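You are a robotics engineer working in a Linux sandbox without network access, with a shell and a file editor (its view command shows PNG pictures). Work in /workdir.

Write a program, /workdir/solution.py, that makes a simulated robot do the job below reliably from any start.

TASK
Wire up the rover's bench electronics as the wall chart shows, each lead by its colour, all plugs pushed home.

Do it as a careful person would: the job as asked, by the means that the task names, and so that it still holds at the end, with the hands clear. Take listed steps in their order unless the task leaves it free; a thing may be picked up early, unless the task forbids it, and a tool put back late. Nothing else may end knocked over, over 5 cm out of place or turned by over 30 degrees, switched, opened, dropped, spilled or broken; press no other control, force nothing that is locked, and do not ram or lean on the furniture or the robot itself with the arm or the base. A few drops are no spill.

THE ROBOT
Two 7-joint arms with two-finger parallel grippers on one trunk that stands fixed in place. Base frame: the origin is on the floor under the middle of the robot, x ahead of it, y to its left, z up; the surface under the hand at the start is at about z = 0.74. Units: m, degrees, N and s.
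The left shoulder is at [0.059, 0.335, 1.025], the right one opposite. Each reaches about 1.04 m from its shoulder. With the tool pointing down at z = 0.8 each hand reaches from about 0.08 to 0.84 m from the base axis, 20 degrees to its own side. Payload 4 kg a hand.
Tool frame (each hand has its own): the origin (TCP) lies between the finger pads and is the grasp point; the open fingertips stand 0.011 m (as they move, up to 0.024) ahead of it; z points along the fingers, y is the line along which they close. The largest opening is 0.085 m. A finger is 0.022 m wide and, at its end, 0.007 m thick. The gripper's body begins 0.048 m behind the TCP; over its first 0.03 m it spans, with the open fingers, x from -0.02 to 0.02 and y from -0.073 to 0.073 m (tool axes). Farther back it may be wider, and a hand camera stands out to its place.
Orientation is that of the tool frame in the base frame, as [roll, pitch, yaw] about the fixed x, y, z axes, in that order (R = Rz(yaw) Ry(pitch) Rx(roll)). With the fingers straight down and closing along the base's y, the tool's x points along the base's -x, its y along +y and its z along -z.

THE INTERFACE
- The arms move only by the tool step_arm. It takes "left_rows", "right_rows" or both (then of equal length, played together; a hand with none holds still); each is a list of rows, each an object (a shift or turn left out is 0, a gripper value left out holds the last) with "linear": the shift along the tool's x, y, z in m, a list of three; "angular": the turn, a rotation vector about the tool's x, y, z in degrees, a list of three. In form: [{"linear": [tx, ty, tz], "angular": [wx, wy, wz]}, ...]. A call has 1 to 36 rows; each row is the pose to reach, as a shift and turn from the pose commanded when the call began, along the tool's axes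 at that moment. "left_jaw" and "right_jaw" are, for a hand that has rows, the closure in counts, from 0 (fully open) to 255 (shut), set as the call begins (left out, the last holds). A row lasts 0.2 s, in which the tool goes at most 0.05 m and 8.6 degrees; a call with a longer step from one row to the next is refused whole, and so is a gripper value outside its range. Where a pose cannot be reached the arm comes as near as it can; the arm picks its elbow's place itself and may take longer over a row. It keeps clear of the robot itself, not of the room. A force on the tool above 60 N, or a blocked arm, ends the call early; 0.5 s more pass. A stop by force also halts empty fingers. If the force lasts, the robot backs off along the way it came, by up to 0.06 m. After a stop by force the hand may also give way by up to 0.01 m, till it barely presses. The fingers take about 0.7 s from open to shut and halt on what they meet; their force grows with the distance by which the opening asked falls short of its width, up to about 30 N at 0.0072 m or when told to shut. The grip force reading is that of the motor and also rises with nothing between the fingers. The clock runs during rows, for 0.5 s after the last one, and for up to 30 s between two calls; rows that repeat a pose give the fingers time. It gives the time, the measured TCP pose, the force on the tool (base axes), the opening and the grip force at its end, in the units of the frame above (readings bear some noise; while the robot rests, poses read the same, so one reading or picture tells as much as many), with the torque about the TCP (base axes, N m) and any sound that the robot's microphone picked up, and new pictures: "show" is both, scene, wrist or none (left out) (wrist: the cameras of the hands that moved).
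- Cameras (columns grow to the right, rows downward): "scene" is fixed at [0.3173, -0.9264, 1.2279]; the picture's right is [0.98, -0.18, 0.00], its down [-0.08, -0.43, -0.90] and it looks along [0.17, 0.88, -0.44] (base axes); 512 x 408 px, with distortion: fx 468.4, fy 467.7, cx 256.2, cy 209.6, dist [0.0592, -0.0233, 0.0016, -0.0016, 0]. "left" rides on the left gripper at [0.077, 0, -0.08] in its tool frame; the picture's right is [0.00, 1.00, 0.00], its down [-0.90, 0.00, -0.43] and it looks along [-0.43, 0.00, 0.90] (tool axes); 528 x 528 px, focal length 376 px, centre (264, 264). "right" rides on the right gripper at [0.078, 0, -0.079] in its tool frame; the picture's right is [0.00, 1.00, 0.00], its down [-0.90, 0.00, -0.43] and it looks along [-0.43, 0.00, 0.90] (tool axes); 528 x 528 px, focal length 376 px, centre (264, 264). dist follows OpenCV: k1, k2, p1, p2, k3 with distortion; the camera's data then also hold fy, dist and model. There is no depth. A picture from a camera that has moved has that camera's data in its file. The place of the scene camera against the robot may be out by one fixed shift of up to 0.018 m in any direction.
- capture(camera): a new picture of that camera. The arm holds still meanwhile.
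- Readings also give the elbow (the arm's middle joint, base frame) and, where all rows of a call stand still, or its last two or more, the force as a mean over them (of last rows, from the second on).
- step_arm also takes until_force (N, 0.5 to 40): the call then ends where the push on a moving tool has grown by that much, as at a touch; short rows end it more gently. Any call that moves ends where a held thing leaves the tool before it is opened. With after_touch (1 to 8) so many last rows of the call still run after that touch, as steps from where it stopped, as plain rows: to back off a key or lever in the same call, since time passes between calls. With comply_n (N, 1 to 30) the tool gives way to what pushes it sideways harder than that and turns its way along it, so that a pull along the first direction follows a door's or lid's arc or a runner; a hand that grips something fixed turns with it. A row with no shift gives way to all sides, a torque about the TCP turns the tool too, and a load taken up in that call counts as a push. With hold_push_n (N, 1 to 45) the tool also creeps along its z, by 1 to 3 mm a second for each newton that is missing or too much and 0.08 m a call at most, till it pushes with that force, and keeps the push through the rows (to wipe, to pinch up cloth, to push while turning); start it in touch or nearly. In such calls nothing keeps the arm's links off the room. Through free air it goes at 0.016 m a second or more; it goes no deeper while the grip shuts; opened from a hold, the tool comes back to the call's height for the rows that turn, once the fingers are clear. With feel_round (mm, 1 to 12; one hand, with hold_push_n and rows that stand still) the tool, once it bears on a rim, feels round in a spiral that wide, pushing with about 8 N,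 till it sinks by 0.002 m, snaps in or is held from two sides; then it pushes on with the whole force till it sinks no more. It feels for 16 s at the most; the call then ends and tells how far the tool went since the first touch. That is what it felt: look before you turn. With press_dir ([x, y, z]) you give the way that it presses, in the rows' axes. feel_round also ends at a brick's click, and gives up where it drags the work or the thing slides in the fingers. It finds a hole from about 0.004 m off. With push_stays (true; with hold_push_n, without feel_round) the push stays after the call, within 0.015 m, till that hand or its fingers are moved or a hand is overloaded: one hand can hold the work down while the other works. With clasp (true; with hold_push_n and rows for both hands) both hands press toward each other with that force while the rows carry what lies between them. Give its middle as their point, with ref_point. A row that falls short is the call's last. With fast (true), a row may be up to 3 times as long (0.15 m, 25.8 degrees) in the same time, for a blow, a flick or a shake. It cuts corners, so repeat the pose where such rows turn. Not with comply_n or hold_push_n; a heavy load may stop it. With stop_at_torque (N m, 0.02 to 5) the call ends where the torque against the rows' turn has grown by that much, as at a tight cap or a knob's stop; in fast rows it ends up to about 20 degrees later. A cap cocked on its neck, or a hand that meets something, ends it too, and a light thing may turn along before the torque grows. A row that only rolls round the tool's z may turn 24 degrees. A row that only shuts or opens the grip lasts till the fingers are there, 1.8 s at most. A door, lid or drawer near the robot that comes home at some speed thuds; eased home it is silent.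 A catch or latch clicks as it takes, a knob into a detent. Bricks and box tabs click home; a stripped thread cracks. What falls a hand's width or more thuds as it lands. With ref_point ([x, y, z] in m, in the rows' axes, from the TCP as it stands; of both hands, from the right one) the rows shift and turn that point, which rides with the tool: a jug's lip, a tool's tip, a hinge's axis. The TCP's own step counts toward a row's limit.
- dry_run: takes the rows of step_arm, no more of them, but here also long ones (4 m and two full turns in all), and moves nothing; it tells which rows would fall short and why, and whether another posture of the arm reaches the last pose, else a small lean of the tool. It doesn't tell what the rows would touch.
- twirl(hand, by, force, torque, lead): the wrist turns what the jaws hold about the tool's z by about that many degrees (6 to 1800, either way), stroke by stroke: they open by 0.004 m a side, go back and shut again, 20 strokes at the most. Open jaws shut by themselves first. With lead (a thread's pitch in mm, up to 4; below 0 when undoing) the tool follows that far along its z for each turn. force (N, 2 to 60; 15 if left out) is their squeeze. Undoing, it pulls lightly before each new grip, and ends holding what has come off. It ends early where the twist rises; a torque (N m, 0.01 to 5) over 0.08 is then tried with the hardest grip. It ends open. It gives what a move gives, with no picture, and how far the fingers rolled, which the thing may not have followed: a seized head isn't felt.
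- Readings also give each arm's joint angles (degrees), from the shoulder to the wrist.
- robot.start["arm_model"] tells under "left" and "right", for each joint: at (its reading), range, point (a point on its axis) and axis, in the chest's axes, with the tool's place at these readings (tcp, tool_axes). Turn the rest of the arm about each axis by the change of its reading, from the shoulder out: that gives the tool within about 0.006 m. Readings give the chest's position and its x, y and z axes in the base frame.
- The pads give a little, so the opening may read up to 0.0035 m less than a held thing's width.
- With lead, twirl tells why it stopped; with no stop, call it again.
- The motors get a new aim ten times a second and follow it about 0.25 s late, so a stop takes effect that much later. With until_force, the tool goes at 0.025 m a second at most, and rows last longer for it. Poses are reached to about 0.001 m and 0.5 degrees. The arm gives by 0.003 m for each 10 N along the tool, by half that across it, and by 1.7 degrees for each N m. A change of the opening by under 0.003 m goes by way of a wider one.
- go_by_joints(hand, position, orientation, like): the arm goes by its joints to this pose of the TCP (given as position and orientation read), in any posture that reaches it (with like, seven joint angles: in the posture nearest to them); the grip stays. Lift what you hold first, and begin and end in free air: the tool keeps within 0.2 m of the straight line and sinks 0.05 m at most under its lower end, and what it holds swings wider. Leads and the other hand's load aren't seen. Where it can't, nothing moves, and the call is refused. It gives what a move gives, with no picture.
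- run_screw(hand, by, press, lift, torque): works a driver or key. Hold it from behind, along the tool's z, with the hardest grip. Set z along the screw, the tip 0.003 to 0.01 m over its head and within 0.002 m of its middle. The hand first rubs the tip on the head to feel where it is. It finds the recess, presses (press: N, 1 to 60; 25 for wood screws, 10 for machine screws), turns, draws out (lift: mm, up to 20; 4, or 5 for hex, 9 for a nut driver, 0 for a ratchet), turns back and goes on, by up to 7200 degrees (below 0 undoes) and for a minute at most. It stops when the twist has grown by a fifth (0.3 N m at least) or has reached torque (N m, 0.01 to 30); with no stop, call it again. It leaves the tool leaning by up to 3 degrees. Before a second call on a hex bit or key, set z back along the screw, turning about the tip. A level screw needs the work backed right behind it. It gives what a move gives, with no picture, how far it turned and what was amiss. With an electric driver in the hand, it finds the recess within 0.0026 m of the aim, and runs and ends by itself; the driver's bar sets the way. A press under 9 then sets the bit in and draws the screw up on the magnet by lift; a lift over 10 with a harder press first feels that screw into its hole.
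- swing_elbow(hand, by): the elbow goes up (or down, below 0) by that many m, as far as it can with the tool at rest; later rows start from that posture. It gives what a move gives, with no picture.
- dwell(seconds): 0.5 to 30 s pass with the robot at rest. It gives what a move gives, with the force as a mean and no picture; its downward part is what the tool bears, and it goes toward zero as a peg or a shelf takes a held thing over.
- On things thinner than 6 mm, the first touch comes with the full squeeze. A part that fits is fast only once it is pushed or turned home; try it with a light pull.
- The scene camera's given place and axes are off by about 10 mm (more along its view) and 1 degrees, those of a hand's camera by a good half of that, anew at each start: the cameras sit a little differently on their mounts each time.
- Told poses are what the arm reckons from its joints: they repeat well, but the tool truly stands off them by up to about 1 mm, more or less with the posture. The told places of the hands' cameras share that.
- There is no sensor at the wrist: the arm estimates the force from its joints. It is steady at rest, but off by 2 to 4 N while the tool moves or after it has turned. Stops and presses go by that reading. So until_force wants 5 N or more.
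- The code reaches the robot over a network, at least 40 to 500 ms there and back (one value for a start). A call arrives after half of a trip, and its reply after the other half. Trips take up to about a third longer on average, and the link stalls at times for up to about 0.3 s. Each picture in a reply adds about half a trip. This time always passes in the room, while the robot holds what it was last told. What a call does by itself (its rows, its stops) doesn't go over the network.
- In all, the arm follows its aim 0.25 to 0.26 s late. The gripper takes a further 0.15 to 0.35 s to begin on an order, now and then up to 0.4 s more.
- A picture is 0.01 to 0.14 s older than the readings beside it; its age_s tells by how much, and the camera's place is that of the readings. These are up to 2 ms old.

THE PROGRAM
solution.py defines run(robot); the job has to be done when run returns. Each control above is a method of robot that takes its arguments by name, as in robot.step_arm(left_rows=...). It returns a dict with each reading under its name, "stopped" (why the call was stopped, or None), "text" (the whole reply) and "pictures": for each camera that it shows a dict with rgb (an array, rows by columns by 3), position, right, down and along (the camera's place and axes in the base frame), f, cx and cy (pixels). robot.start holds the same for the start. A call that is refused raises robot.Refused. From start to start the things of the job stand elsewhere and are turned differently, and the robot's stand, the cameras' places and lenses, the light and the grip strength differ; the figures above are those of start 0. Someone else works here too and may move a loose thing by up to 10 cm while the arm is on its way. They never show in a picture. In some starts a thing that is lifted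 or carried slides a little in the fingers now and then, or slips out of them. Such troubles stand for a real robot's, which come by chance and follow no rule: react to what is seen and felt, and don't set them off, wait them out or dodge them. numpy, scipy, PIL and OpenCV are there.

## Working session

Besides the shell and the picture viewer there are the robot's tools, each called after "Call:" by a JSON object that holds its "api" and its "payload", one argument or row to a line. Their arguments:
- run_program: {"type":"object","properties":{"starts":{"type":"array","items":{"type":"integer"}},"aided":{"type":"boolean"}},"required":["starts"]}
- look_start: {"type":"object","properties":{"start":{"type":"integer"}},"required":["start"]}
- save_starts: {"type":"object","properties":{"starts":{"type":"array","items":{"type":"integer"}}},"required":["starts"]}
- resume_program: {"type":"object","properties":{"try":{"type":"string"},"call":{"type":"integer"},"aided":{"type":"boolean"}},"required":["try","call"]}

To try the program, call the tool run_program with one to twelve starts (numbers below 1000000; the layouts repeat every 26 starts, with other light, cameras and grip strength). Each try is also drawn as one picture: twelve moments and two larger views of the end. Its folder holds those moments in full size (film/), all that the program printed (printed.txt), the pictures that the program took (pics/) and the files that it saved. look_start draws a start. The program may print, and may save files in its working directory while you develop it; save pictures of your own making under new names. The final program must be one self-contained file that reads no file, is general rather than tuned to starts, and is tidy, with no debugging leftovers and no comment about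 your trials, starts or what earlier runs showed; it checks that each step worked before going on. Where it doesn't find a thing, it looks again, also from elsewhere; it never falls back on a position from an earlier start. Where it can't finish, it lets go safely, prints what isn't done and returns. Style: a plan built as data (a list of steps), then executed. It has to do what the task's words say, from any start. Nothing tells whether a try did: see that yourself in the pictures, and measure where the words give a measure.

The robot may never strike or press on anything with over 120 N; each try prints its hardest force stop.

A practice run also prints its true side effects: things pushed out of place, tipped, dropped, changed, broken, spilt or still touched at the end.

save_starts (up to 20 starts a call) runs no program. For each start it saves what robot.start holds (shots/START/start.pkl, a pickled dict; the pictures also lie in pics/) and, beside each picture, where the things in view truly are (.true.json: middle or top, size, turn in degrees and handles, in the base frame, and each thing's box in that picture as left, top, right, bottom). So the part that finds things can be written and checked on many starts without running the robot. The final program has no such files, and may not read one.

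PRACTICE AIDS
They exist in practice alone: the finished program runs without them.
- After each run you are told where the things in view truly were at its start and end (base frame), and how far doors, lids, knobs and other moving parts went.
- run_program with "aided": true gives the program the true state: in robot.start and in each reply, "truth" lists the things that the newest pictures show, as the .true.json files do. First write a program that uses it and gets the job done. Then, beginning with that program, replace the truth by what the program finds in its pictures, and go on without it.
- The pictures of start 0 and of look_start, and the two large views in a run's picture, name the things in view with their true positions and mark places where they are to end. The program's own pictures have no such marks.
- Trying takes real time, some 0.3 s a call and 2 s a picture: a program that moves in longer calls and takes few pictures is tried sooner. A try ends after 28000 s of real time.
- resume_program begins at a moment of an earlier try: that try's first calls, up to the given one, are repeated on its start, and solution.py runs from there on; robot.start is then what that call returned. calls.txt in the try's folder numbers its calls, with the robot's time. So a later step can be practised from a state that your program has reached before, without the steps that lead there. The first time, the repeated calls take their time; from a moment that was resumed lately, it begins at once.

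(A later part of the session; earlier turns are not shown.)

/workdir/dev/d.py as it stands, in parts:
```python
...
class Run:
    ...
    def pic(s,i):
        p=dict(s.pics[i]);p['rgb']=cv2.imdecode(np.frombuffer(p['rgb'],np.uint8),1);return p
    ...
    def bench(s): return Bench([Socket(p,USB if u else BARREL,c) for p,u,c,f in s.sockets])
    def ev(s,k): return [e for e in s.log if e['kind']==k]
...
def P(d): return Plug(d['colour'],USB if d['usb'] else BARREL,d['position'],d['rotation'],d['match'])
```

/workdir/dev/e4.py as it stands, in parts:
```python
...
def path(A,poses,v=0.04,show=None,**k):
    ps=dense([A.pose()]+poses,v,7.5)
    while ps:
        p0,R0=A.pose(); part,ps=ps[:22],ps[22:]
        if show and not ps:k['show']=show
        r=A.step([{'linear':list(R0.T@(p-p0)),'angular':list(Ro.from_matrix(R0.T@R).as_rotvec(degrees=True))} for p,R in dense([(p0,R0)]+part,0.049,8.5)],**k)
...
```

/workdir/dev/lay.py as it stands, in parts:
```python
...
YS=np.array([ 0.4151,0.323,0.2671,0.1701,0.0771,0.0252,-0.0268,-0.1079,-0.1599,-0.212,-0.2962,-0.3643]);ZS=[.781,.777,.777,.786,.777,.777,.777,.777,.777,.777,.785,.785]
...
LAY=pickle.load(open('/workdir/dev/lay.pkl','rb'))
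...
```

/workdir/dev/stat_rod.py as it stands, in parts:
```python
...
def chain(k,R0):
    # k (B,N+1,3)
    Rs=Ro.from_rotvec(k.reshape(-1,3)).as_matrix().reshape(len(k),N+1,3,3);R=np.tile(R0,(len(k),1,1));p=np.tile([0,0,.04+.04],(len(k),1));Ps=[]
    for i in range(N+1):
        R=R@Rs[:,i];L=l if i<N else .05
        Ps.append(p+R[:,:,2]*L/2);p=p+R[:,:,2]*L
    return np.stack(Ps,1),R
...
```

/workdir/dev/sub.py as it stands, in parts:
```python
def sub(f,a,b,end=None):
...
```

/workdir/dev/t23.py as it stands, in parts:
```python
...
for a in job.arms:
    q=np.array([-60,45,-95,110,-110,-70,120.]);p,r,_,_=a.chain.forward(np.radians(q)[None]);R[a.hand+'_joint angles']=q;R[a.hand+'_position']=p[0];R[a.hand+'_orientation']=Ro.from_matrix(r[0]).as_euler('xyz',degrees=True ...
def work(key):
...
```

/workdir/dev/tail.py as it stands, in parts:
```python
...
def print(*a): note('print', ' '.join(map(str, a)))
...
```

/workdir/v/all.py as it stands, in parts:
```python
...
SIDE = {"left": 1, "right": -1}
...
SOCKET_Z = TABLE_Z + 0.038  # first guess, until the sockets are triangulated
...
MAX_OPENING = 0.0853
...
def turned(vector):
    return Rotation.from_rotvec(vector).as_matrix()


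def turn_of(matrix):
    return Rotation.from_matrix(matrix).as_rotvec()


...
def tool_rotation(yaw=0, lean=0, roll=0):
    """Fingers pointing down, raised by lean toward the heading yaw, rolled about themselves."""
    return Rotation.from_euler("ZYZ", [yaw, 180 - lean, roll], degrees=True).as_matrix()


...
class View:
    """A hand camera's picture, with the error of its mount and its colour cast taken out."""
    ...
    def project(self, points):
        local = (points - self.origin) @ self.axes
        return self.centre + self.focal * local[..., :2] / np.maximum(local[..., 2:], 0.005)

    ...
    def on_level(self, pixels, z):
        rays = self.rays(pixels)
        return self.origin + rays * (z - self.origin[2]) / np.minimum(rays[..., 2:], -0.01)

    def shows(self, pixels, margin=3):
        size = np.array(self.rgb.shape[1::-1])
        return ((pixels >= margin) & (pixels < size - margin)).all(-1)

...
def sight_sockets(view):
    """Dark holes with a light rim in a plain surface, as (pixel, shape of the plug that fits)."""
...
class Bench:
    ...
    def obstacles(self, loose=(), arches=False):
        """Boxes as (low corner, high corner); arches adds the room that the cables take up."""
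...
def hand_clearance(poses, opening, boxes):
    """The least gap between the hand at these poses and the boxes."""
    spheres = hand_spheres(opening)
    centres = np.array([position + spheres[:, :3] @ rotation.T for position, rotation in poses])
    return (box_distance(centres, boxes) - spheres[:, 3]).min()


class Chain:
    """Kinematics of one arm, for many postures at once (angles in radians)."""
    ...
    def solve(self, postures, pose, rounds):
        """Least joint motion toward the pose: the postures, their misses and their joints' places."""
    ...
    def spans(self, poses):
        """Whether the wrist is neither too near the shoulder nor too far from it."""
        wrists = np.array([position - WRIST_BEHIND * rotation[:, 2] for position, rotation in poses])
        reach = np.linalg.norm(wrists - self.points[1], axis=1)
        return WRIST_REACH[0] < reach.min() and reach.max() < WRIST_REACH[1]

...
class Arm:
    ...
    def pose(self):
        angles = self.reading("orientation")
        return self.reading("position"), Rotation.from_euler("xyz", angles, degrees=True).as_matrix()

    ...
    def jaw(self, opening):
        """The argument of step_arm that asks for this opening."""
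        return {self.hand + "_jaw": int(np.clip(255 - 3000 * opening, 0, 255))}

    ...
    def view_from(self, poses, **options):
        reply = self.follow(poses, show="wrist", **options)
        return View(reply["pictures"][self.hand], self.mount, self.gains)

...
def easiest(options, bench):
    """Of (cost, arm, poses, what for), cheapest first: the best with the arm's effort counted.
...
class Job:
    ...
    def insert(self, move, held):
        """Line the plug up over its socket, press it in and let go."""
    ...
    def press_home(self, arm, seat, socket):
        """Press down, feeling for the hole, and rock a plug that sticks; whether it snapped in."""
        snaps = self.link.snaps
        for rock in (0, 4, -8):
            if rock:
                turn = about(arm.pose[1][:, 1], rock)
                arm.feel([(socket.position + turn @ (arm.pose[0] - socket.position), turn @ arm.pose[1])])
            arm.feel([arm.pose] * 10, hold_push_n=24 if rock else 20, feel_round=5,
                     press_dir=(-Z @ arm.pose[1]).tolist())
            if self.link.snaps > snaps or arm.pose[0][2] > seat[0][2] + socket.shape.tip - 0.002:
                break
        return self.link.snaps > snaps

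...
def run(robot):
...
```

```bash
cd /workdir && cat src/p1_view.py src/p2_plug.py src/p3_bench.py
```

```text
# ---------------------------------------------------------------- pictures

def sample(image, pixels):
    return ndimage.map_coordinates(image, [pixels[..., 1], pixels[..., 0]], output=float,
                                   order=1, mode="nearest")


def grown(mask, radius):
    disc = cv2.getStructuringElement(cv2.MORPH_ELLIPSE, (2 * radius + 1,) * 2)
    return cv2.dilate(mask.astype(np.uint8), disc) > 0


class View:
    """A hand camera's picture, with the error of its mount and its colour cast taken out."""

    def __init__(self, picture, mount=np.zeros(6), gains=np.ones(3)):
        told = np.column_stack([picture["right"], picture["down"], picture["along"]])
        self.origin = picture["position"] + told @ mount[:3]
        self.axes = told @ turned(mount[3:])
        self.focal, self.centre = picture["f"], np.array([picture["cx"], picture["cy"]])
        self.rgb, self.gains = picture["rgb"], gains
        self.chromas, self.masks = {}, {}

    def project(self, points):
        local = (points - self.origin) @ self.axes
        return self.centre + self.focal * local[..., :2] / np.maximum(local[..., 2:], 0.005)

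    def scale(self, points):
        """Pixels a metre at these points."""
        return self.focal / np.maximum((points - self.origin) @ self.axes[:, 2], 0.005)

    def rays(self, pixels):
        return (pixels - self.centre) / self.focal @ self.axes[:, :2].T + self.axes[:, 2]

    def on_level(self, pixels, z):
        rays = self.rays(pixels)
        return self.origin + rays * (z - self.origin[2]) / np.minimum(rays[..., 2:], -0.01)

    def shows(self, pixels, margin=3):
        size = np.array(self.rgb.shape[1::-1])
        return ((pixels >= margin) & (pixels < size - margin)).all(-1)

    def hull(self, points):
        """Mask of the convex body that the points span."""
        mask = np.zeros(self.rgb.shape[:2], np.uint8)
        outline = cv2.convexHull(self.project(points).round().astype(np.int32))
        return cv2.fillConvexPoly(mask, outline, 1) > 0

    @cached_property
    def grey(self):
        return cv2.GaussianBlur(self.rgb.astype(np.float32).mean(2), (0, 0), 0.6)

    @cached_property
    def hsv(self):
        smooth = cv2.GaussianBlur((self.rgb * self.gains).astype(np.float32), (0, 0), 0.7)
        return cv2.split(cv2.cvtColor(smooth, cv2.COLOR_RGB2HSV))

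    def chroma(self, colour):
        """How much of the colour each pixel holds."""
        if colour not in self.chromas:
            hue = np.radians(np.mean(COLOURS[colour][:2]) - np.array([0, 120, 240]))
            weights = (self.gains * np.cos(hue)).astype(np.float32)
            self.chromas[colour] = cv2.GaussianBlur(self.rgb @ weights, (0, 0), 0.7)
        return self.chromas[colour]

    def mask(self, colour):
        if colour not in self.masks:
            low, high, least = COLOURS[colour]
            hue, saturation, value = self.hsv
            self.masks[colour] = (((hue - low) % 360 < high - low) & (saturation > least)
                                  & (saturation * value > 14))
        return self.masks[colour]


def sight_sockets(view):
    """Dark holes with a light rim in a plain surface, as (pixel, shape of the plug that fits)."""
    radii = {BARREL: np.full(32, 0.003),
             USB: 1 / np.maximum(abs(CIRCLE[:, 0]) / 0.0043, abs(CIRCLE[:, 1]) / 0.0064)}

    def ring(middle, radius):
        return sample(view.grey, view.project(middle + CIRCLE * radius[..., None]))

    found = []
    for level in (14, 19, 25, 33, 43, 55, 70, 90):
        dark = (view.grey < level).astype(np.uint8)
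        for contour in cv2.findContours(dark, cv2.RETR_LIST, cv2.CHAIN_APPROX_NONE)[0]:
            if not 5 <= len(contour) <= 200:
                continue
            outline = view.on_level(contour[:, 0], SOCKET_Z)
            middle, (depth, width, _) = outline.mean(0), np.ptp(outline, axis=0)
            if not (0.002 < depth < 0.012 and 0.002 < width < 0.016):
                continue
            if any(np.linalg.norm(middle - other) < 0.005 for other, _ in found):
                continue
            shape = USB if width > 0.009 else BARREL
            radius = radii[shape]
            hole = ring(middle, 0.4 * radius)
            rim = ring(middle, radius + [[0], [0.0005], [0.001]]).max(0)
            around = ring(middle, radius + [[0.003], [0.0045], [0.006]])
            contrast = np.median(rim) - hole.mean()
            if (contrast < 15 or rim.min() - hole.max() < 0.4 * contrast
                    or around.std() > 0.12 * contrast or hole.mean() > 0.85 * around.mean()
                    or not view.shows(view.project(middle + 0.009 * CIRCLE)).all()):
                continue
            offsets = np.linspace(-0.002, 0.001, 61)
            for _ in range(3):
                profiles = ring(middle, radius + offsets[:, None])
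                edges = offsets[np.argmax(profiles > (profiles.max(0) + hole.mean()) / 2, 0)]
                middle = middle + 1.8 * (CIRCLE * edges[:, None]).mean(0)
            found.append((middle, shape))
    return [(view.project(middle), shape) for middle, shape in found]


def sight_pads(views):
    """For each open finger: pixels along its pad's far edge, and the row of its near corner."""
    brightest = np.max([view.grey for view in views], 0)
    limit = 0.45 * np.median(brightest[250:450, 200:330])

    def dark_length(profile):
        dark, light = profile[:2].mean(), profile[-2:].mean()
        return np.clip((light - profile) / max(light - dark, 1), 0, 1).sum() - 0.5

    pads = {}
    for side in (-1, 1):
        half = brightest[:, ::-side][:, :250]
        labels, _ = ndimage.label(ndimage.binary_opening(half[:, :240] < limit, np.ones((3, 3))))
        finger = labels == 1 + np.bincount(labels[400:].ravel())[1:].argmax()
        top, inner = np.argmax(finger.any(1)), 239 - np.argmax(finger[:, ::-1], 1)
        edge = np.array([(inner[v] - 3 + dark_length(half[v, inner[v] - 3:inner[v] + 5]), v)
                         for v in range(top + 72, min(top + 120, len(half)), 4)])
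        if side > 0:
            edge[:, 0] = brightest.shape[1] - 1 - edge[:, 0]
        upper = np.argmax(finger, 0)
        corner = np.median([upper[u] + 3 - dark_length(half[upper[u] + 3:upper[u] - 5:-1, u])
                            for u in range(inner[top + 6] - 16, inner[top + 6] - 5)])
        pads[side] = edge, corner
    return pads


def pad_errors(view, tool, pads):
    """Pixels by which the pads are seen off where the view expects them."""
    position, rotation = tool
    errors = []
    for side, (edge, corner) in pads.items():
        y = side * MAX_OPENING / 2
        marks = np.array([[PAD_EDGE_X, y, 0], [PAD_EDGE_X, y, -0.02],
                          [PAD_CORNER[0], y + side * 0.003, PAD_CORNER[1]]])
        near, far, tip = view.project(position + marks @ rotation.T)
        along = unit(far - near)
        errors += [np.median((edge - near) @ [along[1], -along[0]]), tip[1] - corner]
    return errors


def sight_wiring(view):
    """Colours of the lines that leave the chart's terminals, from left to right."""
    names = list(COLOURS)
    labels = sum((index + 1) * view.mask(name) for index, name in enumerate(names))
    if view.axes[1, 0] > 0:
        labels = labels[:, ::-1]
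    votes = Counter()
    for row in labels:
        runs = np.split(row, np.flatnonzero(np.diff(row)) + 1)
        lines = tuple(names[run[0] - 1] for run in runs if run[0] and 2 <= len(run) <= 14)
        if set(Counter(lines).values()) == {2}:
            votes[lines] += 1
    steady = [lines for lines, count in votes.items() if count >= 5]
    return max(steady, key=lambda lines: (len(lines), votes[lines]), default=())


def lies_over(upper, lower):
    """How many pixels of one lead's mask interrupt the other lead's cable."""
    labels, _ = ndimage.label(lower, np.ones((3, 3)))
    pieces = [labels == label for label in np.unique(labels[lower & grown(upper, 3)])]
    touched = sum(grown(piece, 7).astype(int) for piece in pieces if piece.sum() > 25)
    return int(((touched >= 2) & upper).sum())
# ---------------------------------------------------------------- plugs

# How far a fit may move a plug: along (m) and about (rad) its x, y and z.
LOOSE = (0.01, 0.01, 0.01, 0.4, 0.4, 0.5)
FLAT = (0.0001, 0.01, 0.01, 0.4, 0.002, 0.002)
GRIPPED = (0.001, 0.0003, 0.0008, 0.003, 0.04, 0.02)
PINNED = (0.0003, 0.0003, 0.0003, 0.01, 0.01, 0.01)


@dataclass(frozen=True, eq=False)
class Plug:
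    colour: str
    shape: Shape
    position: np.ndarray
    rotation: np.ndarray
    match: float = 0.0  # the share of its outline that the pictures bear out

    def place(self, points):
        return self.position + points @ self.rotation.T

    def along(self, distances):
        return self.place(np.multiply.outer(distances, Z))

    @property
    def middle(self):
        return self.along(-self.shape.length / 2)

    @property
    def lowest(self):
        shape = self.shape
        return min(self.place(shape.corners(shape.rounding))[:, 2].min() - shape.rounding,
                   self.along([shape.tip, -shape.length - BOOT_LENGTH])[:, 2].min() - 0.002)

    @property
    def yaw(self):
        return heading(self.rotation[:, 2])

    @property
    def dip(self):
        return -np.degrees(np.arcsin(self.rotation[2, 2].clip(-1, 1)))

    @property
    def roll(self):
        roll, period = heading(self.rotation[2] * [-1, 1, 0]), self.shape.period
        return (roll + period / 2) % period - period / 2

    @property
    def on_edge(self):
        return self.shape is USB and abs(self.roll) > 47

    def is_at(self, other):
        return np.linalg.norm(self.middle - other.middle) < 0.014

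    def nudged(self, change):
        """Shifted along, and turned about, its own axes through its middle."""
        rotation = self.rotation @ turned(change[3:])
        front = self.middle + self.rotation @ change[:3] + rotation[:, 2] * self.shape.length / 2
        return replace(self, position=front, rotation=rotation)

    def carried(self, origin, goal):
        """Where it gets to when the tool that holds it goes from one pose to another."""
        turn = goal[1] @ origin[1].T
        return replace(self, position=goal[0] + turn @ (self.position - origin[0]),
                       rotation=turn @ self.rotation)


def outline(plug, view):
    """Points inside the plug, their depth under its outline, and the outline's normals."""
    shape, scale = plug.shape, view.scale(plug.middle)

    def part(points, depth):
        """Marks along the outline of a convex part, and how far outside it a pixel lies."""
        flat = view.project(plug.place(points))
        ring = cv2.convexHull(flat.astype(np.float32), returnPoints=False)[:, 0]
        sides = flat[np.roll(ring, -1)] - flat[ring]
        normals = unit(sides) @ [[0, -1], [1, 0]]
        counts = (np.linalg.norm(sides, axis=1) / (0.0015 * scale)).astype(int)
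        marks = np.vstack([np.linspace([*points[a], depth, *normal], [*points[b], depth, *normal], count)
                           for a, b, normal, count in zip(ring, np.roll(ring, -1), normals, counts)])
        return marks, lambda at: ((at[:, None] - flat[ring]) * normals).sum(-1).max(1) / scale - depth

    def cone(*rings):
        return np.vstack([radius * CIRCLE - (shape.length + back) * Z for back, radius in rings])

    body, off_body = part(shape.corners(shape.rounding), shape.rounding)
    boot, off_boot = part(cone((0, BOOT_RADII[0]), (BOOT_LENGTH, BOOT_RADII[1])), 0)
    _, off_cable = part(cone((BOOT_LENGTH, 0.002), (BOOT_LENGTH + 0.015, 0.005)), 0)
    points, depths, normals = np.split(np.vstack([body, boot]), [3, 4], 1)
    pixels = view.project(plug.place(points)) + normals * depths * scale
    seen = np.r_[off_boot(pixels[:len(body)]), off_body(pixels[len(body):])] > 0.001
    seen &= (off_cable(pixels) > 0.0005) & view.shows(pixels)
    return points[seen], depths[seen, 0], normals[seen]


def colour_edges(view, colour, pixels, normals, reach):
    """Where the colour ends along each normal, and whether it ends clearly there."""
    offsets = np.arange(-reach - 2, reach + 2.1, 0.5)
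    lines = pixels[:, None] + normals[:, None] * offsets[:, None]
    amount = sample(view.chroma(colour), lines)
    purity = amount / (sample(view.hsv[2], lines) + 20)
    fall = purity[:, :-6] - purity[:, 6:]
    best = np.argmax(fall * np.exp(-(offsets[3:-3] / reach) ** 2), 1)
    between = offsets[1:] - 0.25
    weights = (-np.diff(amount)).clip(1e-6) * (abs(between - offsets[best + 3, None]) < 2)
    edges = pixels + normals * (weights @ between / weights.sum(1))[:, None]
    return edges, fall[np.arange(len(best)), best] > 0.06


def fit_plug(guess, views, slack):
    """Lay the plug's outline onto the edges of its colour; slack bounds the change of pose.

    Each picture may be off by a pixel or so, and shade may make the plug look narrower in it.
    """
    views = [view for view in views if view.shows(view.project(guess.middle), 10)]

    def misses(change):
        plug = guess.nudged(change)
        rows = [change / slack, [min(0, plug.lowest - TABLE_Z) / 0.0005]]
        for view, points, depths, normals, edges in marks:
            places = plug.place(points)
            rows.append(((view.project(places) - edges) * normals).sum(1)
                        + depths * view.scale(places))
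        return np.concatenate(rows)

    def flaw_effects(normals):
        return np.column_stack([normals, normals[:, 0] ** 2])

    change, flaws = np.zeros(6), np.zeros((len(views), 3))
    for reach in (0.006, 0.004, 0.003, 0.002, 0.0015):
        plug, marks, count = guess.nudged(change), [], 0
        for view, flaw in zip(views, flaws):
            points, depths, normals = outline(plug, view)
            scale = view.scale(plug.middle)
            outward = depths * scale + flaw_effects(normals) @ flaw
            pixels = view.project(plug.place(points)) + normals * outward[:, None]
            edges, clear = colour_edges(view, plug.colour, pixels, normals, max(2, reach * scale))
            marks.append((view, points[clear], depths[clear], normals[clear], edges[clear]))
            count += len(points)
        effects = block_diag(np.zeros((7, 0)), *(flaw_effects(mark[3]) for mark in marks))
        damping = np.diag(np.r_[np.zeros(6), np.ones(flaws.size)])
        for _ in range(3):
            plain = misses(change)
            errors = plain + effects @ flaws.ravel()
            slopes = np.column_stack([(misses(change + 1e-5 * step) - plain) / 1e-5
                                      for step in np.eye(6)] + [effects])
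            weighted = slopes.T * np.r_[np.ones(7), 1 / (1 + (errors[7:] / (400 * reach)) ** 2)]
            solution = np.linalg.solve(weighted @ slopes + damping, -weighted @ plain)
            change, flaws = change + solution[:6], solution[6:].reshape(-1, 3)
    errors = (misses(change) + effects @ flaws.ravel())[7:]
    match = np.exp(-errors ** 2).sum() / max(count, 1) - 0.002 * (flaws ** 2).sum()
    return replace(guess.nudged(change), match=match)


def fit_loose(guess, views):
    """The best fit over the ways in which a plug may lie; square on the mat wins a near tie."""
    def turned_to(*angles):
        return guess.nudged(np.r_[0, 0, 0, turn_of(guess.rotation.T @ lying(*angles))])

    def resting(roll, height):
        position = np.r_[best.position[:2], TABLE_Z + height / 2]
        return fit_plug(replace(best, position=position, rotation=lying(best.yaw, 0, roll)), views, FLAT)

    shape, dips = guess.shape, {0, 25 * round(guess.dip / 25) or 25}
    fits = [fit_plug(turned_to(guess.yaw, dip, roll), views, LOOSE)
            for dip in dips for roll in range(0, shape.period, 45)]
    best = max(fits, key=lambda plug: plug.match - 0.001 * abs(plug.dip))
    square = max(map(resting, range(0, shape.period, 90), (shape.height, shape.width)),
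                 key=lambda plug: plug.match)
    return square if square.match > best.match - 0.03 else best


def fit_held(expected, view):
    """The plug between the fingers; it may have slid or pivoted on the pads."""
    best = fit_plug(expected, [view], GRIPPED)
    if best.match < 0.7:
        for across, pivot in product((-0.005, 0, 0.005), (-0.3, 0, 0.3)):
            slid = fit_plug(expected.nudged(np.r_[across, 0, 0, 0, pivot, 0]), [view], GRIPPED)
            if slid.match > max(0.65, best.match + 0.12):
                best = slid
    return best if best.match > 0.45 else expected


def cable_beside(plug, view):
    """Whether another lead runs where the fingertips come down."""
    probes = np.array(list(product([0.005], (-0.02, -0.016, -0.012, 0.012, 0.016, 0.02),
                                   np.arange(-0.03, 0, 0.003))))
    pixels = view.project(plug.position + probes @ lying(plug.yaw, plug.dip).T)
    cables = np.any([view.mask(colour) for colour in COLOURS if colour != plug.colour], 0)
    return sample(cables, pixels).sum() > 2


def guess_plugs(colour, shape, views, ignored):
    """Rough poses for the thick parts of a lead; ignored(view) masks what else has its colour."""
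    back = -shape.length / 2
    inside = [(0, y, z) for y in (-0.005, 0.005) for z in (-0.011, 0, 0.011)]
    inside += [(0, 0, back - z) for z in (0.004, 0.007, 0.01, 0.013, 0.016, 0.02)]
    beside = [(0, y, z) for y in (-0.014, 0.014) for z in (-0.022, -0.01, 0.01)] + [(0, 0, 0.022)]
    signs = np.r_[np.ones(len(inside)), -np.ones(len(beside))]
    angles = np.array(list(product(range(0, 360, 10), (0, 30, -30, 60))))
    rotations = np.array([lying(*pair) for pair in angles])
    probes = np.array(inside + beside) @ rotations.transpose(0, 2, 1)
    heights = np.arange(0.008, 0.07, 0.005)
    handicap = 2 * heights[:, None] + 0.002 * abs(angles[:, 1])
    evidence = [np.where(ignored(view), 0, 2.0 * view.mask(colour) - 1) for view in views]
    guesses = []
    for view, signed in zip(views, evidence):
        thickness = ndimage.distance_transform_edt(np.pad(signed > 0, 1))[1:-1, 1:-1]
        pixels = np.argwhere(thickness > 2)[:, ::-1]
        sizes = sample(thickness, pixels) / view.scale(view.on_level(pixels, TABLE_Z + 0.008))
        cores = np.zeros(signed.shape, np.uint8)
        cores[tuple(pixels[sizes > 0.0058].T[::-1])] = 1
        for pixel in cv2.connectedComponentsWithStats(cores)[3][1:]:
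            middles = np.array([view.on_level(pixel, TABLE_Z + height) for height in heights])
            total, witnesses = 0, 0
            for other, other_signed in zip(views, evidence):
                places = other.project(middles[:, None, None] + probes)
                votes = sample(other_signed, places) * other.shows(places)
                total, witnesses = total + votes @ signs, witnesses + abs(votes).sum(-1)
            scores = total / np.maximum(witnesses, len(signs)) - handicap
            level, turn = np.unravel_index(scores.argmax(), scores.shape)
            front = middles[level] - back * rotations[turn][:, 2]
            guesses.append(Plug(colour, shape, front, rotations[turn], scores.max()))
    return distinct(guess for guess in guesses if guess.match > 0.1)


def distinct(plugs):
    """The plugs, best match first, without those that lie where a better one does."""
    kept = []
    for plug in sorted(plugs, key=lambda plug: -plug.match):
        if not any(map(plug.is_at, kept)):
            kept.append(plug)
    return kept
# ---------------------------------------------------------------- the bench

@dataclass(eq=False)
class Socket:
    position: np.ndarray
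    shape: Shape
    colour: str = ""
    filled: bool = False
    spin: int = 1  # which way round its plug was turned on the way in


def calibrate(shots):
    """Adjust camera mounts and sockets together; shots are (hand, picture, tool pose), jaws open."""
    views = [View(picture) for _, picture, _ in shots]
    sightings = [(index, pixel, shape, view.on_level(pixel, SOCKET_Z))
                 for index, view in enumerate(views) for pixel, shape in sight_sockets(view)]
    if not sightings:
        raise Setback("no sockets in sight")
    row_x = np.median([place[0] for *_, place in sightings])
    sightings = sorted((s for s in sightings if abs(s[3][0] - row_x) < 0.025), key=lambda s: -s[3][1])
    indices, pixels, shapes, places = (np.array(column) for column in zip(*sightings))
    groups = np.r_[0, np.cumsum(-np.diff(places[:, 1]) > 0.02)]
    pads = {hand: sight_pads([view for view, shot in zip(views, shots) if shot[0] == hand])
            for hand in SIDE}

    def unpack(values):
        return dict(zip(SIDE, values[:12].reshape(2, 6))), values[12:].reshape(-1, 3)

    def misses(values):
        mounts, points = unpack(values)
        seen, pad_misses = np.zeros_like(pixels), {hand: [] for hand in SIDE}
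        for index, (hand, picture, tool) in enumerate(shots):
            view = View(picture, mounts[hand])
            seen[indices == index] = view.project(points[groups[indices == index]])
            pad_misses[hand].append(pad_errors(view, tool, pads[hand]))
        return np.concatenate([(seen - pixels).ravel() / 0.5,
                               *(np.mean(rows, 0) / 0.5 for rows in pad_misses.values()),
                               values[:12] / np.tile(np.repeat([0.005, 0.007], 3), 2),
                               (points[:, 2] - SOCKET_Z) / 0.02])

    first = [np.median(places[groups == group], 0) for group in range(groups[-1] + 1)]
    fit = least_squares(misses, np.r_[np.zeros(12), np.ravel(first)], loss="soft_l1",
                        x_scale=0.001, max_nfev=40)
    mounts, points = unpack(fit.x)
    sound = abs(fit.fun[:pixels.size]).reshape(-1, 2).max(1) < 4
    votes = [Counter(shapes[sound & (groups == group)]) for group in range(len(points))]
    return mounts, [Socket(point, vote.most_common(1)[0][0])
                    for point, vote in zip(points, votes) if sum(vote.values()) >= 2]


def white_balance(views, sockets):
    """Channel gains that give the mat in front of the sockets its known colour."""
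    spots = np.array([[socket.position[0] - ahead, socket.position[1], TABLE_Z]
                      for socket in sockets for ahead in np.arange(0.09, 0.28, 0.005)])
    colours = []
    for view in views:
        pixels = view.project(spots)
        columns, rows = pixels[view.shows(pixels) & (pixels[:, 1] < 300)].astype(int).T
        colours += list(view.rgb[rows, columns])
    return TABLE_RGB / np.median(colours, 0)


class Bench:
    """The row of sockets, from left to right, and what stands in the hands' way."""

    def __init__(self, sockets):
        self.sockets = sockets
        places = np.array([socket.position for socket in sockets])
        self.x, self.y = np.median(places[:, 0]), (places[0, 1] + places[-1, 1]) / 2
        self.yaw = -np.degrees(np.polyfit(places[:, 1], places[:, 0], 1)[0])
        self.units = [[[x - UNIT_FRONT, y - UNIT_SIDE, TABLE_Z], [x + UNIT_BACK, y + UNIT_SIDE, z]]
                      for x, y, z in places]
        x, y, _ = places[0]
        self.fixtures = self.units + SURROUNDINGS + [
            [[x - UNIT_FRONT, y + UNIT_SIDE, TABLE_Z],
             [x + UNIT_BACK, y + WHEEL_REACH, TABLE_Z + WHEEL_HEIGHT]],
            [[self.x - TO_EDGE, -2, 0], [2, 2, TABLE_Z]],
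            [[self.x + TO_WALL, -2, 0], [2, 2, 3]]]

    def of(self, colour, filled):
        return [s for s in self.sockets if s.colour == colour and s.filled == filled]

    def standing(self):
        """Boxes around the plugs that are in."""
        return [s.position + np.array([[-0.011, -0.011, 0], [0.011, 0.011, 0.05]])
                for s in self.sockets if s.filled]

    def obstacles(self, loose=(), arches=False):
        """Boxes as (low corner, high corner); arches adds the room that the cables take up."""
        boxes = self.fixtures + self.standing()
        for plug in loose:
            boxes += [[point - 0.008, point + 0.008] for point in plug.along([-0.007, -0.022])]
        if arches:
            boxes.append([[self.x - TO_EDGE, -2, 0], [2, 2, ARCH_Z - 0.03]])
        return np.array(boxes)

    def lookalikes(self, colour, view):
        """Mask of what may have a lead's colour without being a loose plug."""
        pixels = np.indices(view.rgb.shape[1::-1]).T
        mask = view.on_level(pixels, TABLE_Z + 0.06)[..., 0] > self.x + TO_WALL
        coloured = view.mask(colour)
        for low, high in np.array(self.units + self.standing()):
            region = view.hull(np.where(CUBE < 0, low, high))
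            if (coloured & region).sum() > 0.15 * region.sum():
                mask |= grown(region, 3)
        return mask

    def loose_plugs(self, colour, views):
        shape = next(socket.shape for socket in self.sockets if socket.colour == colour)
        guesses = guess_plugs(colour, shape, views, partial(self.lookalikes, colour))
        fits = [fit_loose(guess, views) for guess in guesses[:4]]
        return distinct(plug for plug in fits if plug.match > 0.5)[:len(self.of(colour, False))]
```

```bash
cd /workdir && cat dev/tail.py dev/var.py dev/t25.py dev/pr.py dev/d.py; cat build.sh; ls; ls runs 2>/dev/null | tail
```

```text
# ---- development logging
import pickle, traceback, time
np.set_printoptions(precision=3, suppress=True, linewidth=200)
LOG, PICS, STATE = [], [], {}
def note(kind, text='', **data):
    job = STATE.get('job')
    clock = job.link.readings['clock'] if job else 0
    LOG.append(dict(kind=kind, text=text, clock=clock, pic=len(PICS), cpu=time.process_time(), wall=time.time(), **data))
def pdict(p): return dict(colour=p.colour, usb=p.shape is USB, position=p.position, rotation=p.rotation, match=p.match)
def ptext(p): return '%s %s yaw %.0f dip %.0f roll %.0f m %.2f' % (p.colour, p.middle, p.yaw, p.dip, p.roll, p.match)
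def vid(v): return next(i for i, p in enumerate(PICS) if p['key'] == hash(v.rgb[::9, ::9].tobytes()))
class Spy:
    def __init__(s, robot):
        s.robot, s.start, s.Refused, s.n = robot, robot.start, robot.Refused, 0
        s.keep('start', {}, robot.start)
    def keep(s, name, args, reply):
        for cam, p in (reply.get('pictures') or {}).items(): PICS.append(dict(p, camera=cam, call=s.n, key=hash(p['rgb'][::9, ::9].tobytes()), rgb=cv2.imencode('.png', p['rgb'])[1].tobytes()))
        note('call', name, n=s.n, args={k: (len(v) if k.endswith('rows') else v) for k, v in args.items()}, reply={k: v for k, v in reply.items() if k != 'pictures'})
    def __getattr__(s, name):
        def call(**args):
            try: reply = getattr(s.robot, name)(**args); s.n += 1
            except s.Refused as e: note('refused', '%s %s %s' % (name, e, np.round(args.get('like', 0)))); raise
            s.keep(name, args, reply); return reply
        return call
def wrap(owner, name, after):
    old = owner[name] if isinstance(owner, dict) else getattr(owner, name)
    def new(*a, **k):
        r = old(*a, **k); after(r, *a, **k); return r
    if isinstance(owner, dict): owner[name] = new
    else: setattr(owner, name, new)
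G = globals()
wrap(Job, '__init__', lambda r, job, *a: STATE.update(job=job))
wrap(Job, 'find_plugs', lambda r, *a, **k: note('found', '; '.join(map(ptext, r[0])), plugs=[pdict(p) for p in r[0]], views=[vid(v) for v in r[1]]))
wrap(G, 'choose_move', lambda r, *a, **k: note('move', '%s %s -> %s %s slant %d yaw %d spin %d open %.3f flip %d back %.3f by %s' % (r[0].arm.hand, ptext(r[0].plug), type(r[0].goal).__name__, r[0].goal.position, r[0].slant, r[0].yaw, r[0].spin, r[0].opening, r[0].flip, r[0].back, r[1].func.__name__)))
wrap(G, 'cable_beside', lambda r, p, v: note('hover', ptext(p) + ' cable %s' % r, plugs=[pdict(p)], views=[vid(v)]))
wrap(Job, 'lay_down', lambda r, j, m: note('laid', ptext(m.goal)))
wrap(G, 'fit_held', lambda r, e, v, *a: note('held', 'shift %s turn %s m %.2f' % (((r.middle - e.middle) @ e.rotation * 1e3).round(1), np.degrees(turn_of(e.rotation.T @ r.rotation)).round(1), r.match if r is not e else -1), plugs=[pdict(r)], expected=pdict(e), views=[vid(v)]))
_print, _run = print, run
def print(*a): note('print', ' '.join(map(str, a)))
def run(robot):
    try: _run(Spy(robot))
    except BaseException: note('print', traceback.format_exc())
    job = STATE['job']
    pickle.dump(dict(log=LOG, pics=PICS, cal={a.hand: (a.mount, a.gains) for a in job.arms}, order=job.order,
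        sockets=[(s.position, s.shape is USB, s.colour, s.filled) for s in job.bench.sockets] if job.bench else []), open('log.pkl', 'wb'))
    _print([e['text'] for e in LOG if e['kind'] == 'print'][-1][-400:])
def _vary(r, job, attempt):
    global STRAIGHT_REACH
    STRAIGHT_REACH = (0.28, 0.30, 0.32)[int(round(job.link.robot.start['pictures']['scene']['f'] * 10)) % 3]
    job.order[:] = [c for c in job.order if c in ('blue', 'green')]
    note('print', 'variant %s' % STRAIGHT_REACH)
wrap(Job, 'order_leads', _vary)
Job.inspect = Job.withdraw = lambda *a: None
_Step = Step
def Step(n, a, t=3): return _Step(n, a, min(t, 2))
from d import *
import re
for r in runs(sys.argv[1]):
    B=r.bench();print('==',r.st,r.ev('print')[0]['text'],'cpu %.0f wall %.0f'%(r.log[-1]['cpu'],r.log[-1]['wall']-r.log[0]['wall']),'refused',len(r.ev('refused')));A={}
    def rel(p):
        d=p.middle-A[p.colour];return 'd%.3f b%.0f h%.0f dip%.0f roll%.0f m%.2f'%(np.hypot(*d[:2]),heading(d),p.yaw,p.dip,p.roll,p.match)
    last=None
    for e in r.log:
        if e['kind']=='move':m=e['text'];last=None
        if e['kind']=='hover':last=P(e['plugs'][0]);v=e['views']
        if e['kind']=='call':
            q=e['reply']
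            if e['args'].get('left_jaw',e['args'].get('right_jaw'))==255 and last.colour in A: print('  %.0f'%e['clock'],last.colour,'grip',rel(last),q[m.split()[0]+'_width'],v)
            if q.get('heard')=='snap':
                c=m.split()[1];print('  %.0f'%e['clock'],c,'snap',m[m.index('spin'):][:7]);A[c]=min(B.sockets,key=lambda s:np.linalg.norm(s.position-q[m.split()[0]+'_position'])).position
        if e['kind']=='laid':print('      laid',e['text'][e['text'].index('yaw'):-7])
import sys; from d import *
for r in runs(int(sys.argv[1])):
    print('== start', r.st, 'end %.0f' % r.log[-1]['clock'], r.order)
    for e in r.ev('print'): print('  %.0f' % e['clock'], e['text'][-230:].replace('plug in end ','').replace(' of the','').replace(' lead:',':'))
from u import *
from S import *
def draw(view,plugs,size=260,r=0.035,txt=''):
    c=view.project(plugs[0].middle);R=r*view.scale(plugs[0].middle);im=crop((view.rgb*view.gains).clip(0,255).astype(np.uint8)[:,:,::-1],*c,R,size);s=size/2/R
    for pl in plugs:
        P,D,N=outline(pl,view);px=view.project(pl.place(P))+N*D[:,None]*view.scale(pl.place(P))[:,None]
        for q in np.vstack([px,view.project(pl.along([pl.shape.tip]))]):cv2.circle(im,tuple((((q-c)*s+size/2)*16).astype(int)),20,(255,255,255),-1,cv2.LINE_AA,4)
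    cv2.putText(im,txt+' %.2f'%plugs[0].match,(3,14),0,.5,(0,255,255),1);return im
def pose(r,h): return np.array(r[h+'_position']),Ro.from_euler('xyz',r[h+'_orientation'],degrees=True).as_matrix()
class Run:
    def __init__(s,n,st):
        s.dir='/workdir/runs/%03d_start%d'%(int(n),int(st));s.__dict__.update(pickle.load(open(s.dir+'/log.pkl','rb')));s.st=int(st)
    def pic(s,i):
        p=dict(s.pics[i]);p['rgb']=cv2.imdecode(np.frombuffer(p['rgb'],np.uint8),1);return p
    def view(s,i):
        p=s.pic(i);return View(p,*s.cal[p['camera']])
    def bench(s): return Bench([Socket(p,USB if u else BARREL,c) for p,u,c,f in s.sockets])
    def ev(s,k): return [e for e in s.log if e['kind']==k]
def runs(n): return [Run(n,st) for st in sorted(int(d.split('start')[1].split('/')[0]) for d in glob.glob('/workdir/runs/%03d_*/log.pkl'%int(n)))]
def P(d): return Plug(d['colour'],USB if d['usb'] else BARREL,d['position'],d['rotation'],d['match'])
#!/bin/bash
# ./build.sh [extra files...]: concatenates the sources (and extras) into solution.py
cd /workdir; python3 - "$@" <<'P'
import glob,sys
s="\n\n\n".join(open(f).read().strip() for f in sorted(glob.glob('src/p*.py')))+"\n"
for f in sys.argv[1:]: s+=open(f).read()
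compile(s,'solution.py','exec');open('solution.py','w').write(s);print(s.count('\n'),'lines')
P
build.sh
dev
pics
py
runs
shots
solution.py
src
start0
v
013_start13
013_start7
014_start10
014_start13
014_start2
014_start20
014_start22
014_start3
014_start4
014_start7
```

```bash
cd /workdir && cat dev/sub.py dev/u.py py; ls dev; cat > /tmp/e.py <<'E'
import sys; sys.path.insert(0,'dev'); from sub import sub
sub(6, '''        rotations = [tool_rotation(0, lean + more, roll) for more in (0, 18) for roll in range(0, 360, 60)]
        for rotation in sorted(rotations, key=lambda r: np.linalg.norm(turn_of(r.T @ arm.pose[1]))):
            sides = (-0.06, 0.06) if arm.pose[0][1] < spot[1] else (0.06, -0.06)
            poses = [(target - 0.27 * rotation[:, 2] + side * Y, rotation) for side in sides]
            approach = (arm.chain.spans(poses)
                        and hand_clearance(poses, MAX_OPENING, self.bench.obstacles()) > 0.015
                        and arm.approach(poses, self.bench))
            if approach:
                approach()
                return [arm.view_from([pose], **arm.jaw(MAX_OPENING)) for pose in poses]
        return []
''', '''        sides = (-0.06, 0.06) if arm.pose[0][1] < spot[1] else (0.06, -0.06)
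        options = []
        for more, roll in product((0, 18), range(0, 360, 60)):
            rotation = tool_rotation(0, lean + more, roll)
            poses = [(target - 0.27 * rotation[:, 2] + side * Y, rotation) for side in sides]
            if arm.chain.spans(poses) and hand_clearance(poses, MAX_OPENING, self.bench.obstacles()) > 0.015:
                options.append((np.linalg.norm(turn_of(rotation.T @ arm.pose[1])) / 4, arm, poses, poses))
        poses, approach = easiest(sorted(options, key=itemgetter(0)), self.bench) or ([], None)
        if approach:
            approach()
        return [arm.view_from([pose], **arm.jaw(MAX_OPENING)) for pose in poses]
''')
sub(0,'from itertools import islice, permutations, product\n','from itertools import islice, permutations, product\nfrom operator import itemgetter\n')
sub(5,'key=lambda pair: pair[0]','key=itemgetter(0)')
E
./py /tmp/e.py; ./build.sh dev/tail.py dev/var.py; cat dev/lay.py
```

```text
def sub(f,a,b,end=None):
    import glob
    f=glob.glob('/workdir/src/p%d*.py'%f)[0] if isinstance(f,int) else f
    s=open(f).read()
    assert s.count(a)==1,(f,a,s.count(a))
    if end is None: s=s.replace(a,b)
    else:
        i=s.index(a);j=s.index(end,i) if end else len(s);s=s[:i]+b+s[j:]
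    open(f,'w').write(s)
import pickle,cv2,numpy as np,sys,glob,json
sys.path.insert(0,'/workdir/dev'); sys.path.insert(0,'/workdir')
from show import mont
from scipy.spatial.transform import Rotation as Ro
np.set_printoptions(precision=4,suppress=True,linewidth=200)
def load(n): return pickle.load(open(glob.glob('/workdir/runs/%03d_*'%int(n))[0]+'/log.pkl','rb'))
def shot(s): return pickle.load(open(f'/workdir/shots/{s}/start.pkl','rb'))
def ray(p,u,v):
    d=p['along']+p['right']*(u-p['cx'])/p['f']+p['down']*(v-p['cy'])/p['f'];return d/np.linalg.norm(d)
def atz(p,u,v,z):
    d=ray(p,u,v);return p['position']+d*(z-p['position'][2])/d[2]
def proj(p,X):
    d=np.array(X)-p['position'];z=d@p['along'];return np.stack([p['cx']+p['f']*(d@p['right'])/z,p['cy']+p['f']*(d@p['down'])/z],-1)
def tri(obs):
    A=np.zeros((3,3));b=np.zeros(3)
    for p,u,v in obs:
        d=ray(p,u,v);M=np.eye(3)-np.outer(d,d);A+=M;b+=M@p['position']
    return np.linalg.solve(A,b)
def crop(p,u,v,r,size=400):
    im=p['rgb'][:,:,::-1] if isinstance(p,dict) else p
    s=size/(2*r);M=np.array([[s,0,size/2-s*u],[0,s,size/2-s*v]]);return cv2.warpAffine(np.ascontiguousarray(im),M,(size,size),flags=cv2.INTER_CUBIC)
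def ortho(p,z,x0,x1,y0,y1,res):
    xs=np.arange(x1,x0,-res);ys=np.arange(y1,y0,-res)
    Y,X=np.meshgrid(ys,xs);uv=proj(p,np.stack([X,Y,X*0+z],-1)).astype(np.float32)
    return cv2.remap(np.ascontiguousarray(p['rgb'][:,:,::-1]),uv[...,0],uv[...,1],cv2.INTER_CUBIC)
#!/bin/bash
cd /workdir; rm -f v/a.jpg; PYTHONPATH=$PYTHONPATH:/workdir/dev:/workdir python3 "$@"
S.py
base.py
d.py
e1.py
e2.py
e3.py
e4.py
e5.py
e6.py
ev.py
few.py
fing0.py
hs.py
kin.py
lay.pkl
lay.py
mont.py
pr.py
pv.py
rod.py
rodfit.py
show.py
sock0.py
stat_rod.py
sub.py
t1.py
t10.py
t11.py
t12.py
t13.py
t14.py
t15.py
t16.py
t17.py
t18.py
t19.py
t2.py
t20.py
t21.py
t22.py
t23.py
t24.py
t25.py
t3.py
t4.py
t5.py
t6.py
t7.py
t8.py
t9.py
tail.py
u.py
ushape.npy
var.py
why.py
1504 lines
from d import *
import os
YS=np.array([ 0.4151,0.323,0.2671,0.1701,0.0771,0.0252,-0.0268,-0.1079,-0.1599,-0.212,-0.2962,-0.3643]);ZS=[.781,.777,.777,.786,.777,.777,.777,.777,.777,.777,.785,.785]
W=('purple', 'purple', 'orange', 'red', 'red', 'orange', 'yellow', 'yellow', 'blue', 'green', 'blue', 'green')
if not os.path.exists('/workdir/dev/lay.pkl'):
    L={}
    for st in range(26):
        s=shot(st);tr={}
        for f in glob.glob(f'shots/{st}/pics/*.true.json'):
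            T=json.load(open(f));T=T if isinstance(T,list) else T['things']
            for q in T:tr[q['name'],tuple(q.get('centre',()))]=q
        Pp=np.array([View(p).on_level(uv,SOCKET_Z) for h,p in s['pictures'].items() if h!='scene' for uv,_ in sight_sockets(View(p))])
        o=min(np.arange(-.2,.12,.05),key=lambda o:np.minimum(abs(Pp[:,1,None]-YS-o).min(1),.015).sum());xs=.634+.05*round((np.median(Pp[:,0])-.634)/.05)
        L[st]=(xs,o,[(n.split()[0],c,q['yaw']-90) for (n,c),q in tr.items() if n.endswith(' plug')])
    pickle.dump(L,open('/workdir/dev/lay.pkl','wb'))
LAY=pickle.load(open('/workdir/dev/lay.pkl','rb'))
def bench_at(xs,o): return Bench([Socket(np.array([xs,y+o,z]),USB if i>7 else BARREL,W[i]) for i,(y,z) in enumerate(zip(YS,ZS))])
def plugs_at(st): return [Plug(col,USB if col in('blue','green') else BARREL,np.array(c)+lying(y)[:,2]*.0153,lying(y)) for col,c,y in LAY[st][2]]
def job_at(st):
    class Rb: Refused=Exception;start=shot(st)
    return Job(Rb)
```

```bash
cd /workdir && cat dev/S.py; cat > dev/t26.py <<'E'
from d import *
from lay import *
for n,st in ((14,3),(14,7),(14,2)):
    r=Run(n,st);xs,o,_=LAY[st%26]
    print(st,[ (round(e['clock']),e['text'][:60]) for e in r.ev('print')])
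    pics=[i for i,p in enumerate(r.pics) if p['camera']!='scene'][:14]
    for i in pics:
        v=View(r.pic(i));F=[v.on_level(uv,SOCKET_Z) for uv,_ in sight_sockets(v)]
        vis=[v.shows(v.project(np.array([xs,y+o,.78])),20) for y in YS]
        got=[any(abs(f[1]-y-o)<.015 and abs(f[0]-xs)<.02 for f in F) for y in YS]
        print(i,r.pics[i]['camera'][0],''.join('#' if g else '-' if s else ' ' for g,s in zip(got,vis)),len(F)-sum(got))
E
./py dev/t26.py
```

```text
import glob
exec(compile("\n\n".join(open(f).read() for f in sorted(glob.glob('/workdir/src/p*.py'))),'/workdir/v/all.py','exec'))
open('/workdir/v/all.py','w').write("\n\n".join(open(f).read() for f in sorted(glob.glob('/workdir/src/p*.py'))))
3 [(12, 'find the sockets: 11 sockets found'), (52, 'variant 0.3'), (52, 'Traceback (most recent call last):\n  File "solution.py", lin')]
1 r     #-####-# 0
2 l -#-----      0
3 r       --#### 0
4 l -#####-#     0
5 r   #--####--  0
6 l ----         0
7 r     #####    0
8 l ###          0
9 r       #####  0
10 l  ###         0
11 r         #### 0
12 l    ####      0
13 r           ## 0
14 l     #####    0
7 [(11, 'find the sockets: 11 sockets found'), (50, 'variant 0.28'), (50, 'Traceback (most recent call last):\n  File "solution.py", lin')]
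1 r     --#####- 0
2 l -###---      0
3 r      #--#### 0
4 l -#####-#     0
5 r   #-##--#--# 0
6 l -#--         0
7 r     #####    0
8 l ###          0
9 r       #####  0
10 l  ####        0
11 r         #### 0
12 l   #####      0
13 r           ## 0
14 l     #####    0
2 [(31, 'variant 0.28'), (48, 'Traceback (most recent call last):\n  File "solution.py", lin')]
1 r     #######- 1
2 l ######-      1
3 r         #--# 0
4 l  #-#####--   0
5 r     #--##### 0
6 l ####--       1
7 r     ####     0
8 l ###          0
9 r      #####   0
10 l ###-         1
11 r        ####- 1
12 l   ####       0
13 r          ### 0
14 l    -####     1
```

```bash
cd /workdir && cat > /tmp/e.py <<'E'
import sys; sys.path.insert(0,'dev'); from sub import sub
sub(6,'np.linspace(0.18, -0.18, 4 + attempt)','np.linspace(0.23, -0.23, 5 + attempt)')
E
./py /tmp/e.py; ./build.sh dev/tail.py dev/var.py; python3 -m pyflakes solution.py 2>&1 | head; cat dev/why.py
```

```text
1504 lines
python3.13: No module named pyflakes
from lay import *
# why.py run start clock: replays the planning at the 'found' event nearest to that time
r=Run(*sys.argv[1:3]);t=float(sys.argv[3]);job=job_at(r.st%26);B=r.bench()
e=min(r.ev('found'),key=lambda e:abs(e['clock']-t));i=next(k for k,x in enumerate(r.log) if x is e)
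for x in r.log[:i]:
    if x['kind']=='call' and 'clock' in x['reply']:
        job.link.readings=q=x['reply']
        if q.get('heard')=='snap':
            h='left' if 'left_rows' in x['args'] else 'right';min(B.sockets,key=lambda s:np.linalg.norm(s.position-q[h+'_position'])).filled=True
plugs=list(map(P,e['plugs']));views=[r.view(k) for k in e['views']];c=plugs[0].colour
others=[p for o in COLOURS if o!=c and B.of(o,False) for p in B.loose_plugs(o,views)]
print(e['text'],[(p.colour,p.middle) for p in others],[s.colour for s in B.sockets if s.filled])
for ways in(insertions,lambda a,p,B:relayings(a,p,others,B,0)):
  for cost,m in sorted(ways(job.arms,plugs,B),key=lambda p:p[0])[:int(sys.argv[4]) if len(sys.argv)>4 else 6]:
    ps=m.poses(B);cl=[hand_clearance([p],.024,B.obstacles()) for p in ps];a=m.arm.approach(ps,B)
    print('%.2f'%cost,m.arm.hand,m.slant,m.yaw,m.spin,m.flip,m.back,'grip %.4f'%hand_clearance([m.grip,m.hover],m.opening,B.obstacles(others)),'path %.4f@%d/%d'%(min(cl),np.argmin(cl),len(cl)),m.arm.chain.spans(ps),a and round(a[0],2))
```

```bash
cd /workdir && cat > dev/mock.py <<'E'
# smoke test: kinematic robot, pictures borrowed from a logged run.  mock.py RUN START [max calls]
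from d import *
import copy,traceback,time
r=Run(*sys.argv[1:3]);LIM=int(sys.argv[3]) if len(sys.argv)>3 else 120
class Stop(BaseException):pass
class Mock:
    class Refused(Exception):pass
    def __init__(s):
        s.start=dict(r.log[0]['reply'],pictures={r.pics[i]['camera']:r.pic(i) for i in range(3)});s.q=dict(s.start);s.ch={h:Chain(s.start,h) for h in SIDE};s.n=0;s.last=0
    def pic(s,h):
        p,R=pose(s.q,h);c=p+R@[.077,0,-.08];a=R@[-.43,0,.9]
        i=min((i for i,x in enumerate(r.pics) if x['camera']==h),key=lambda i:np.linalg.norm(r.pics[i]['position']-c)+.2*np.linalg.norm(r.pics[i]['along']-a)+.0005*abs(i-s.last));s.last=i;return r.pic(i)
    def put(s,h,P,q=None):
        q=s.ch[h].solve(np.radians(s.q[h+'_joint angles'] if q is None else q)[None],P,4)[0][0]
        s.q.update({h+'_position':P[0],h+'_orientation':Ro.from_matrix(P[1]).as_euler('xyz',degrees=True),h+'_joint angles':np.degrees(q)})
    def reply(s,**k):
        s.n+=1
        if s.n>LIM:raise Stop
        s.q=dict(s.q,stopped=None,heard=None,text='',pictures={});s.q.update(k);return dict(s.q)
    def step_arm(s,**a):
        hs=[h for h in SIDE if h+'_rows' in a]
        for h in hs:
            p,R=pose(s.q,h);assert 1<=len(a[h+'_rows'])<=36
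            for w in a[h+'_rows']:s.put(h,(p+R@w['linear'],R@turned(np.radians(w['angular']))))
            if h+'_jaw' in a:s.q[h+'_width']=max(.0165,(255-a[h+'_jaw'])/3000)
        return s.reply(pictures={h:s.pic(h) for h in hs} if a.get('show')=='wrist' else {},heard='snap' if 'feel_round' in a else None)
    def go_by_joints(s,hand,position,orientation,like):
        s.put(hand,(np.array(position),Ro.from_euler('xyz',orientation,degrees=True).as_matrix()),like);return s.reply()
    def dry_run(s,**a):return dict(text='ok')
    def capture(s,camera):return s.reply(pictures={camera:s.pic(camera)})
m=Mock();t=time.time()
try:run(m)
except Stop:print('ran %d calls ok'%LIM)
print('%.0f s'%(time.time()-t),m.n)
E
ls runs | grep 012; timeout 500 ./py dev/mock.py 12 2 80
```

```text
012_start0
012_start1
012_start10
012_start13
012_start2
012_start3
012_start4
012_start5
012_start6
012_start7
012_start8
012_start9
plug in end 2 of the yellow lead: the yellow plug is not where it was
plug in end 2 of the yellow lead: the yellow plug is not where it was
plug in end 2 of the yellow lead: the yellow plug is not where it was
plug in end 2 of the yellow lead: the yellow plug is not where it was
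ran 80 calls ok
29 s 81
```

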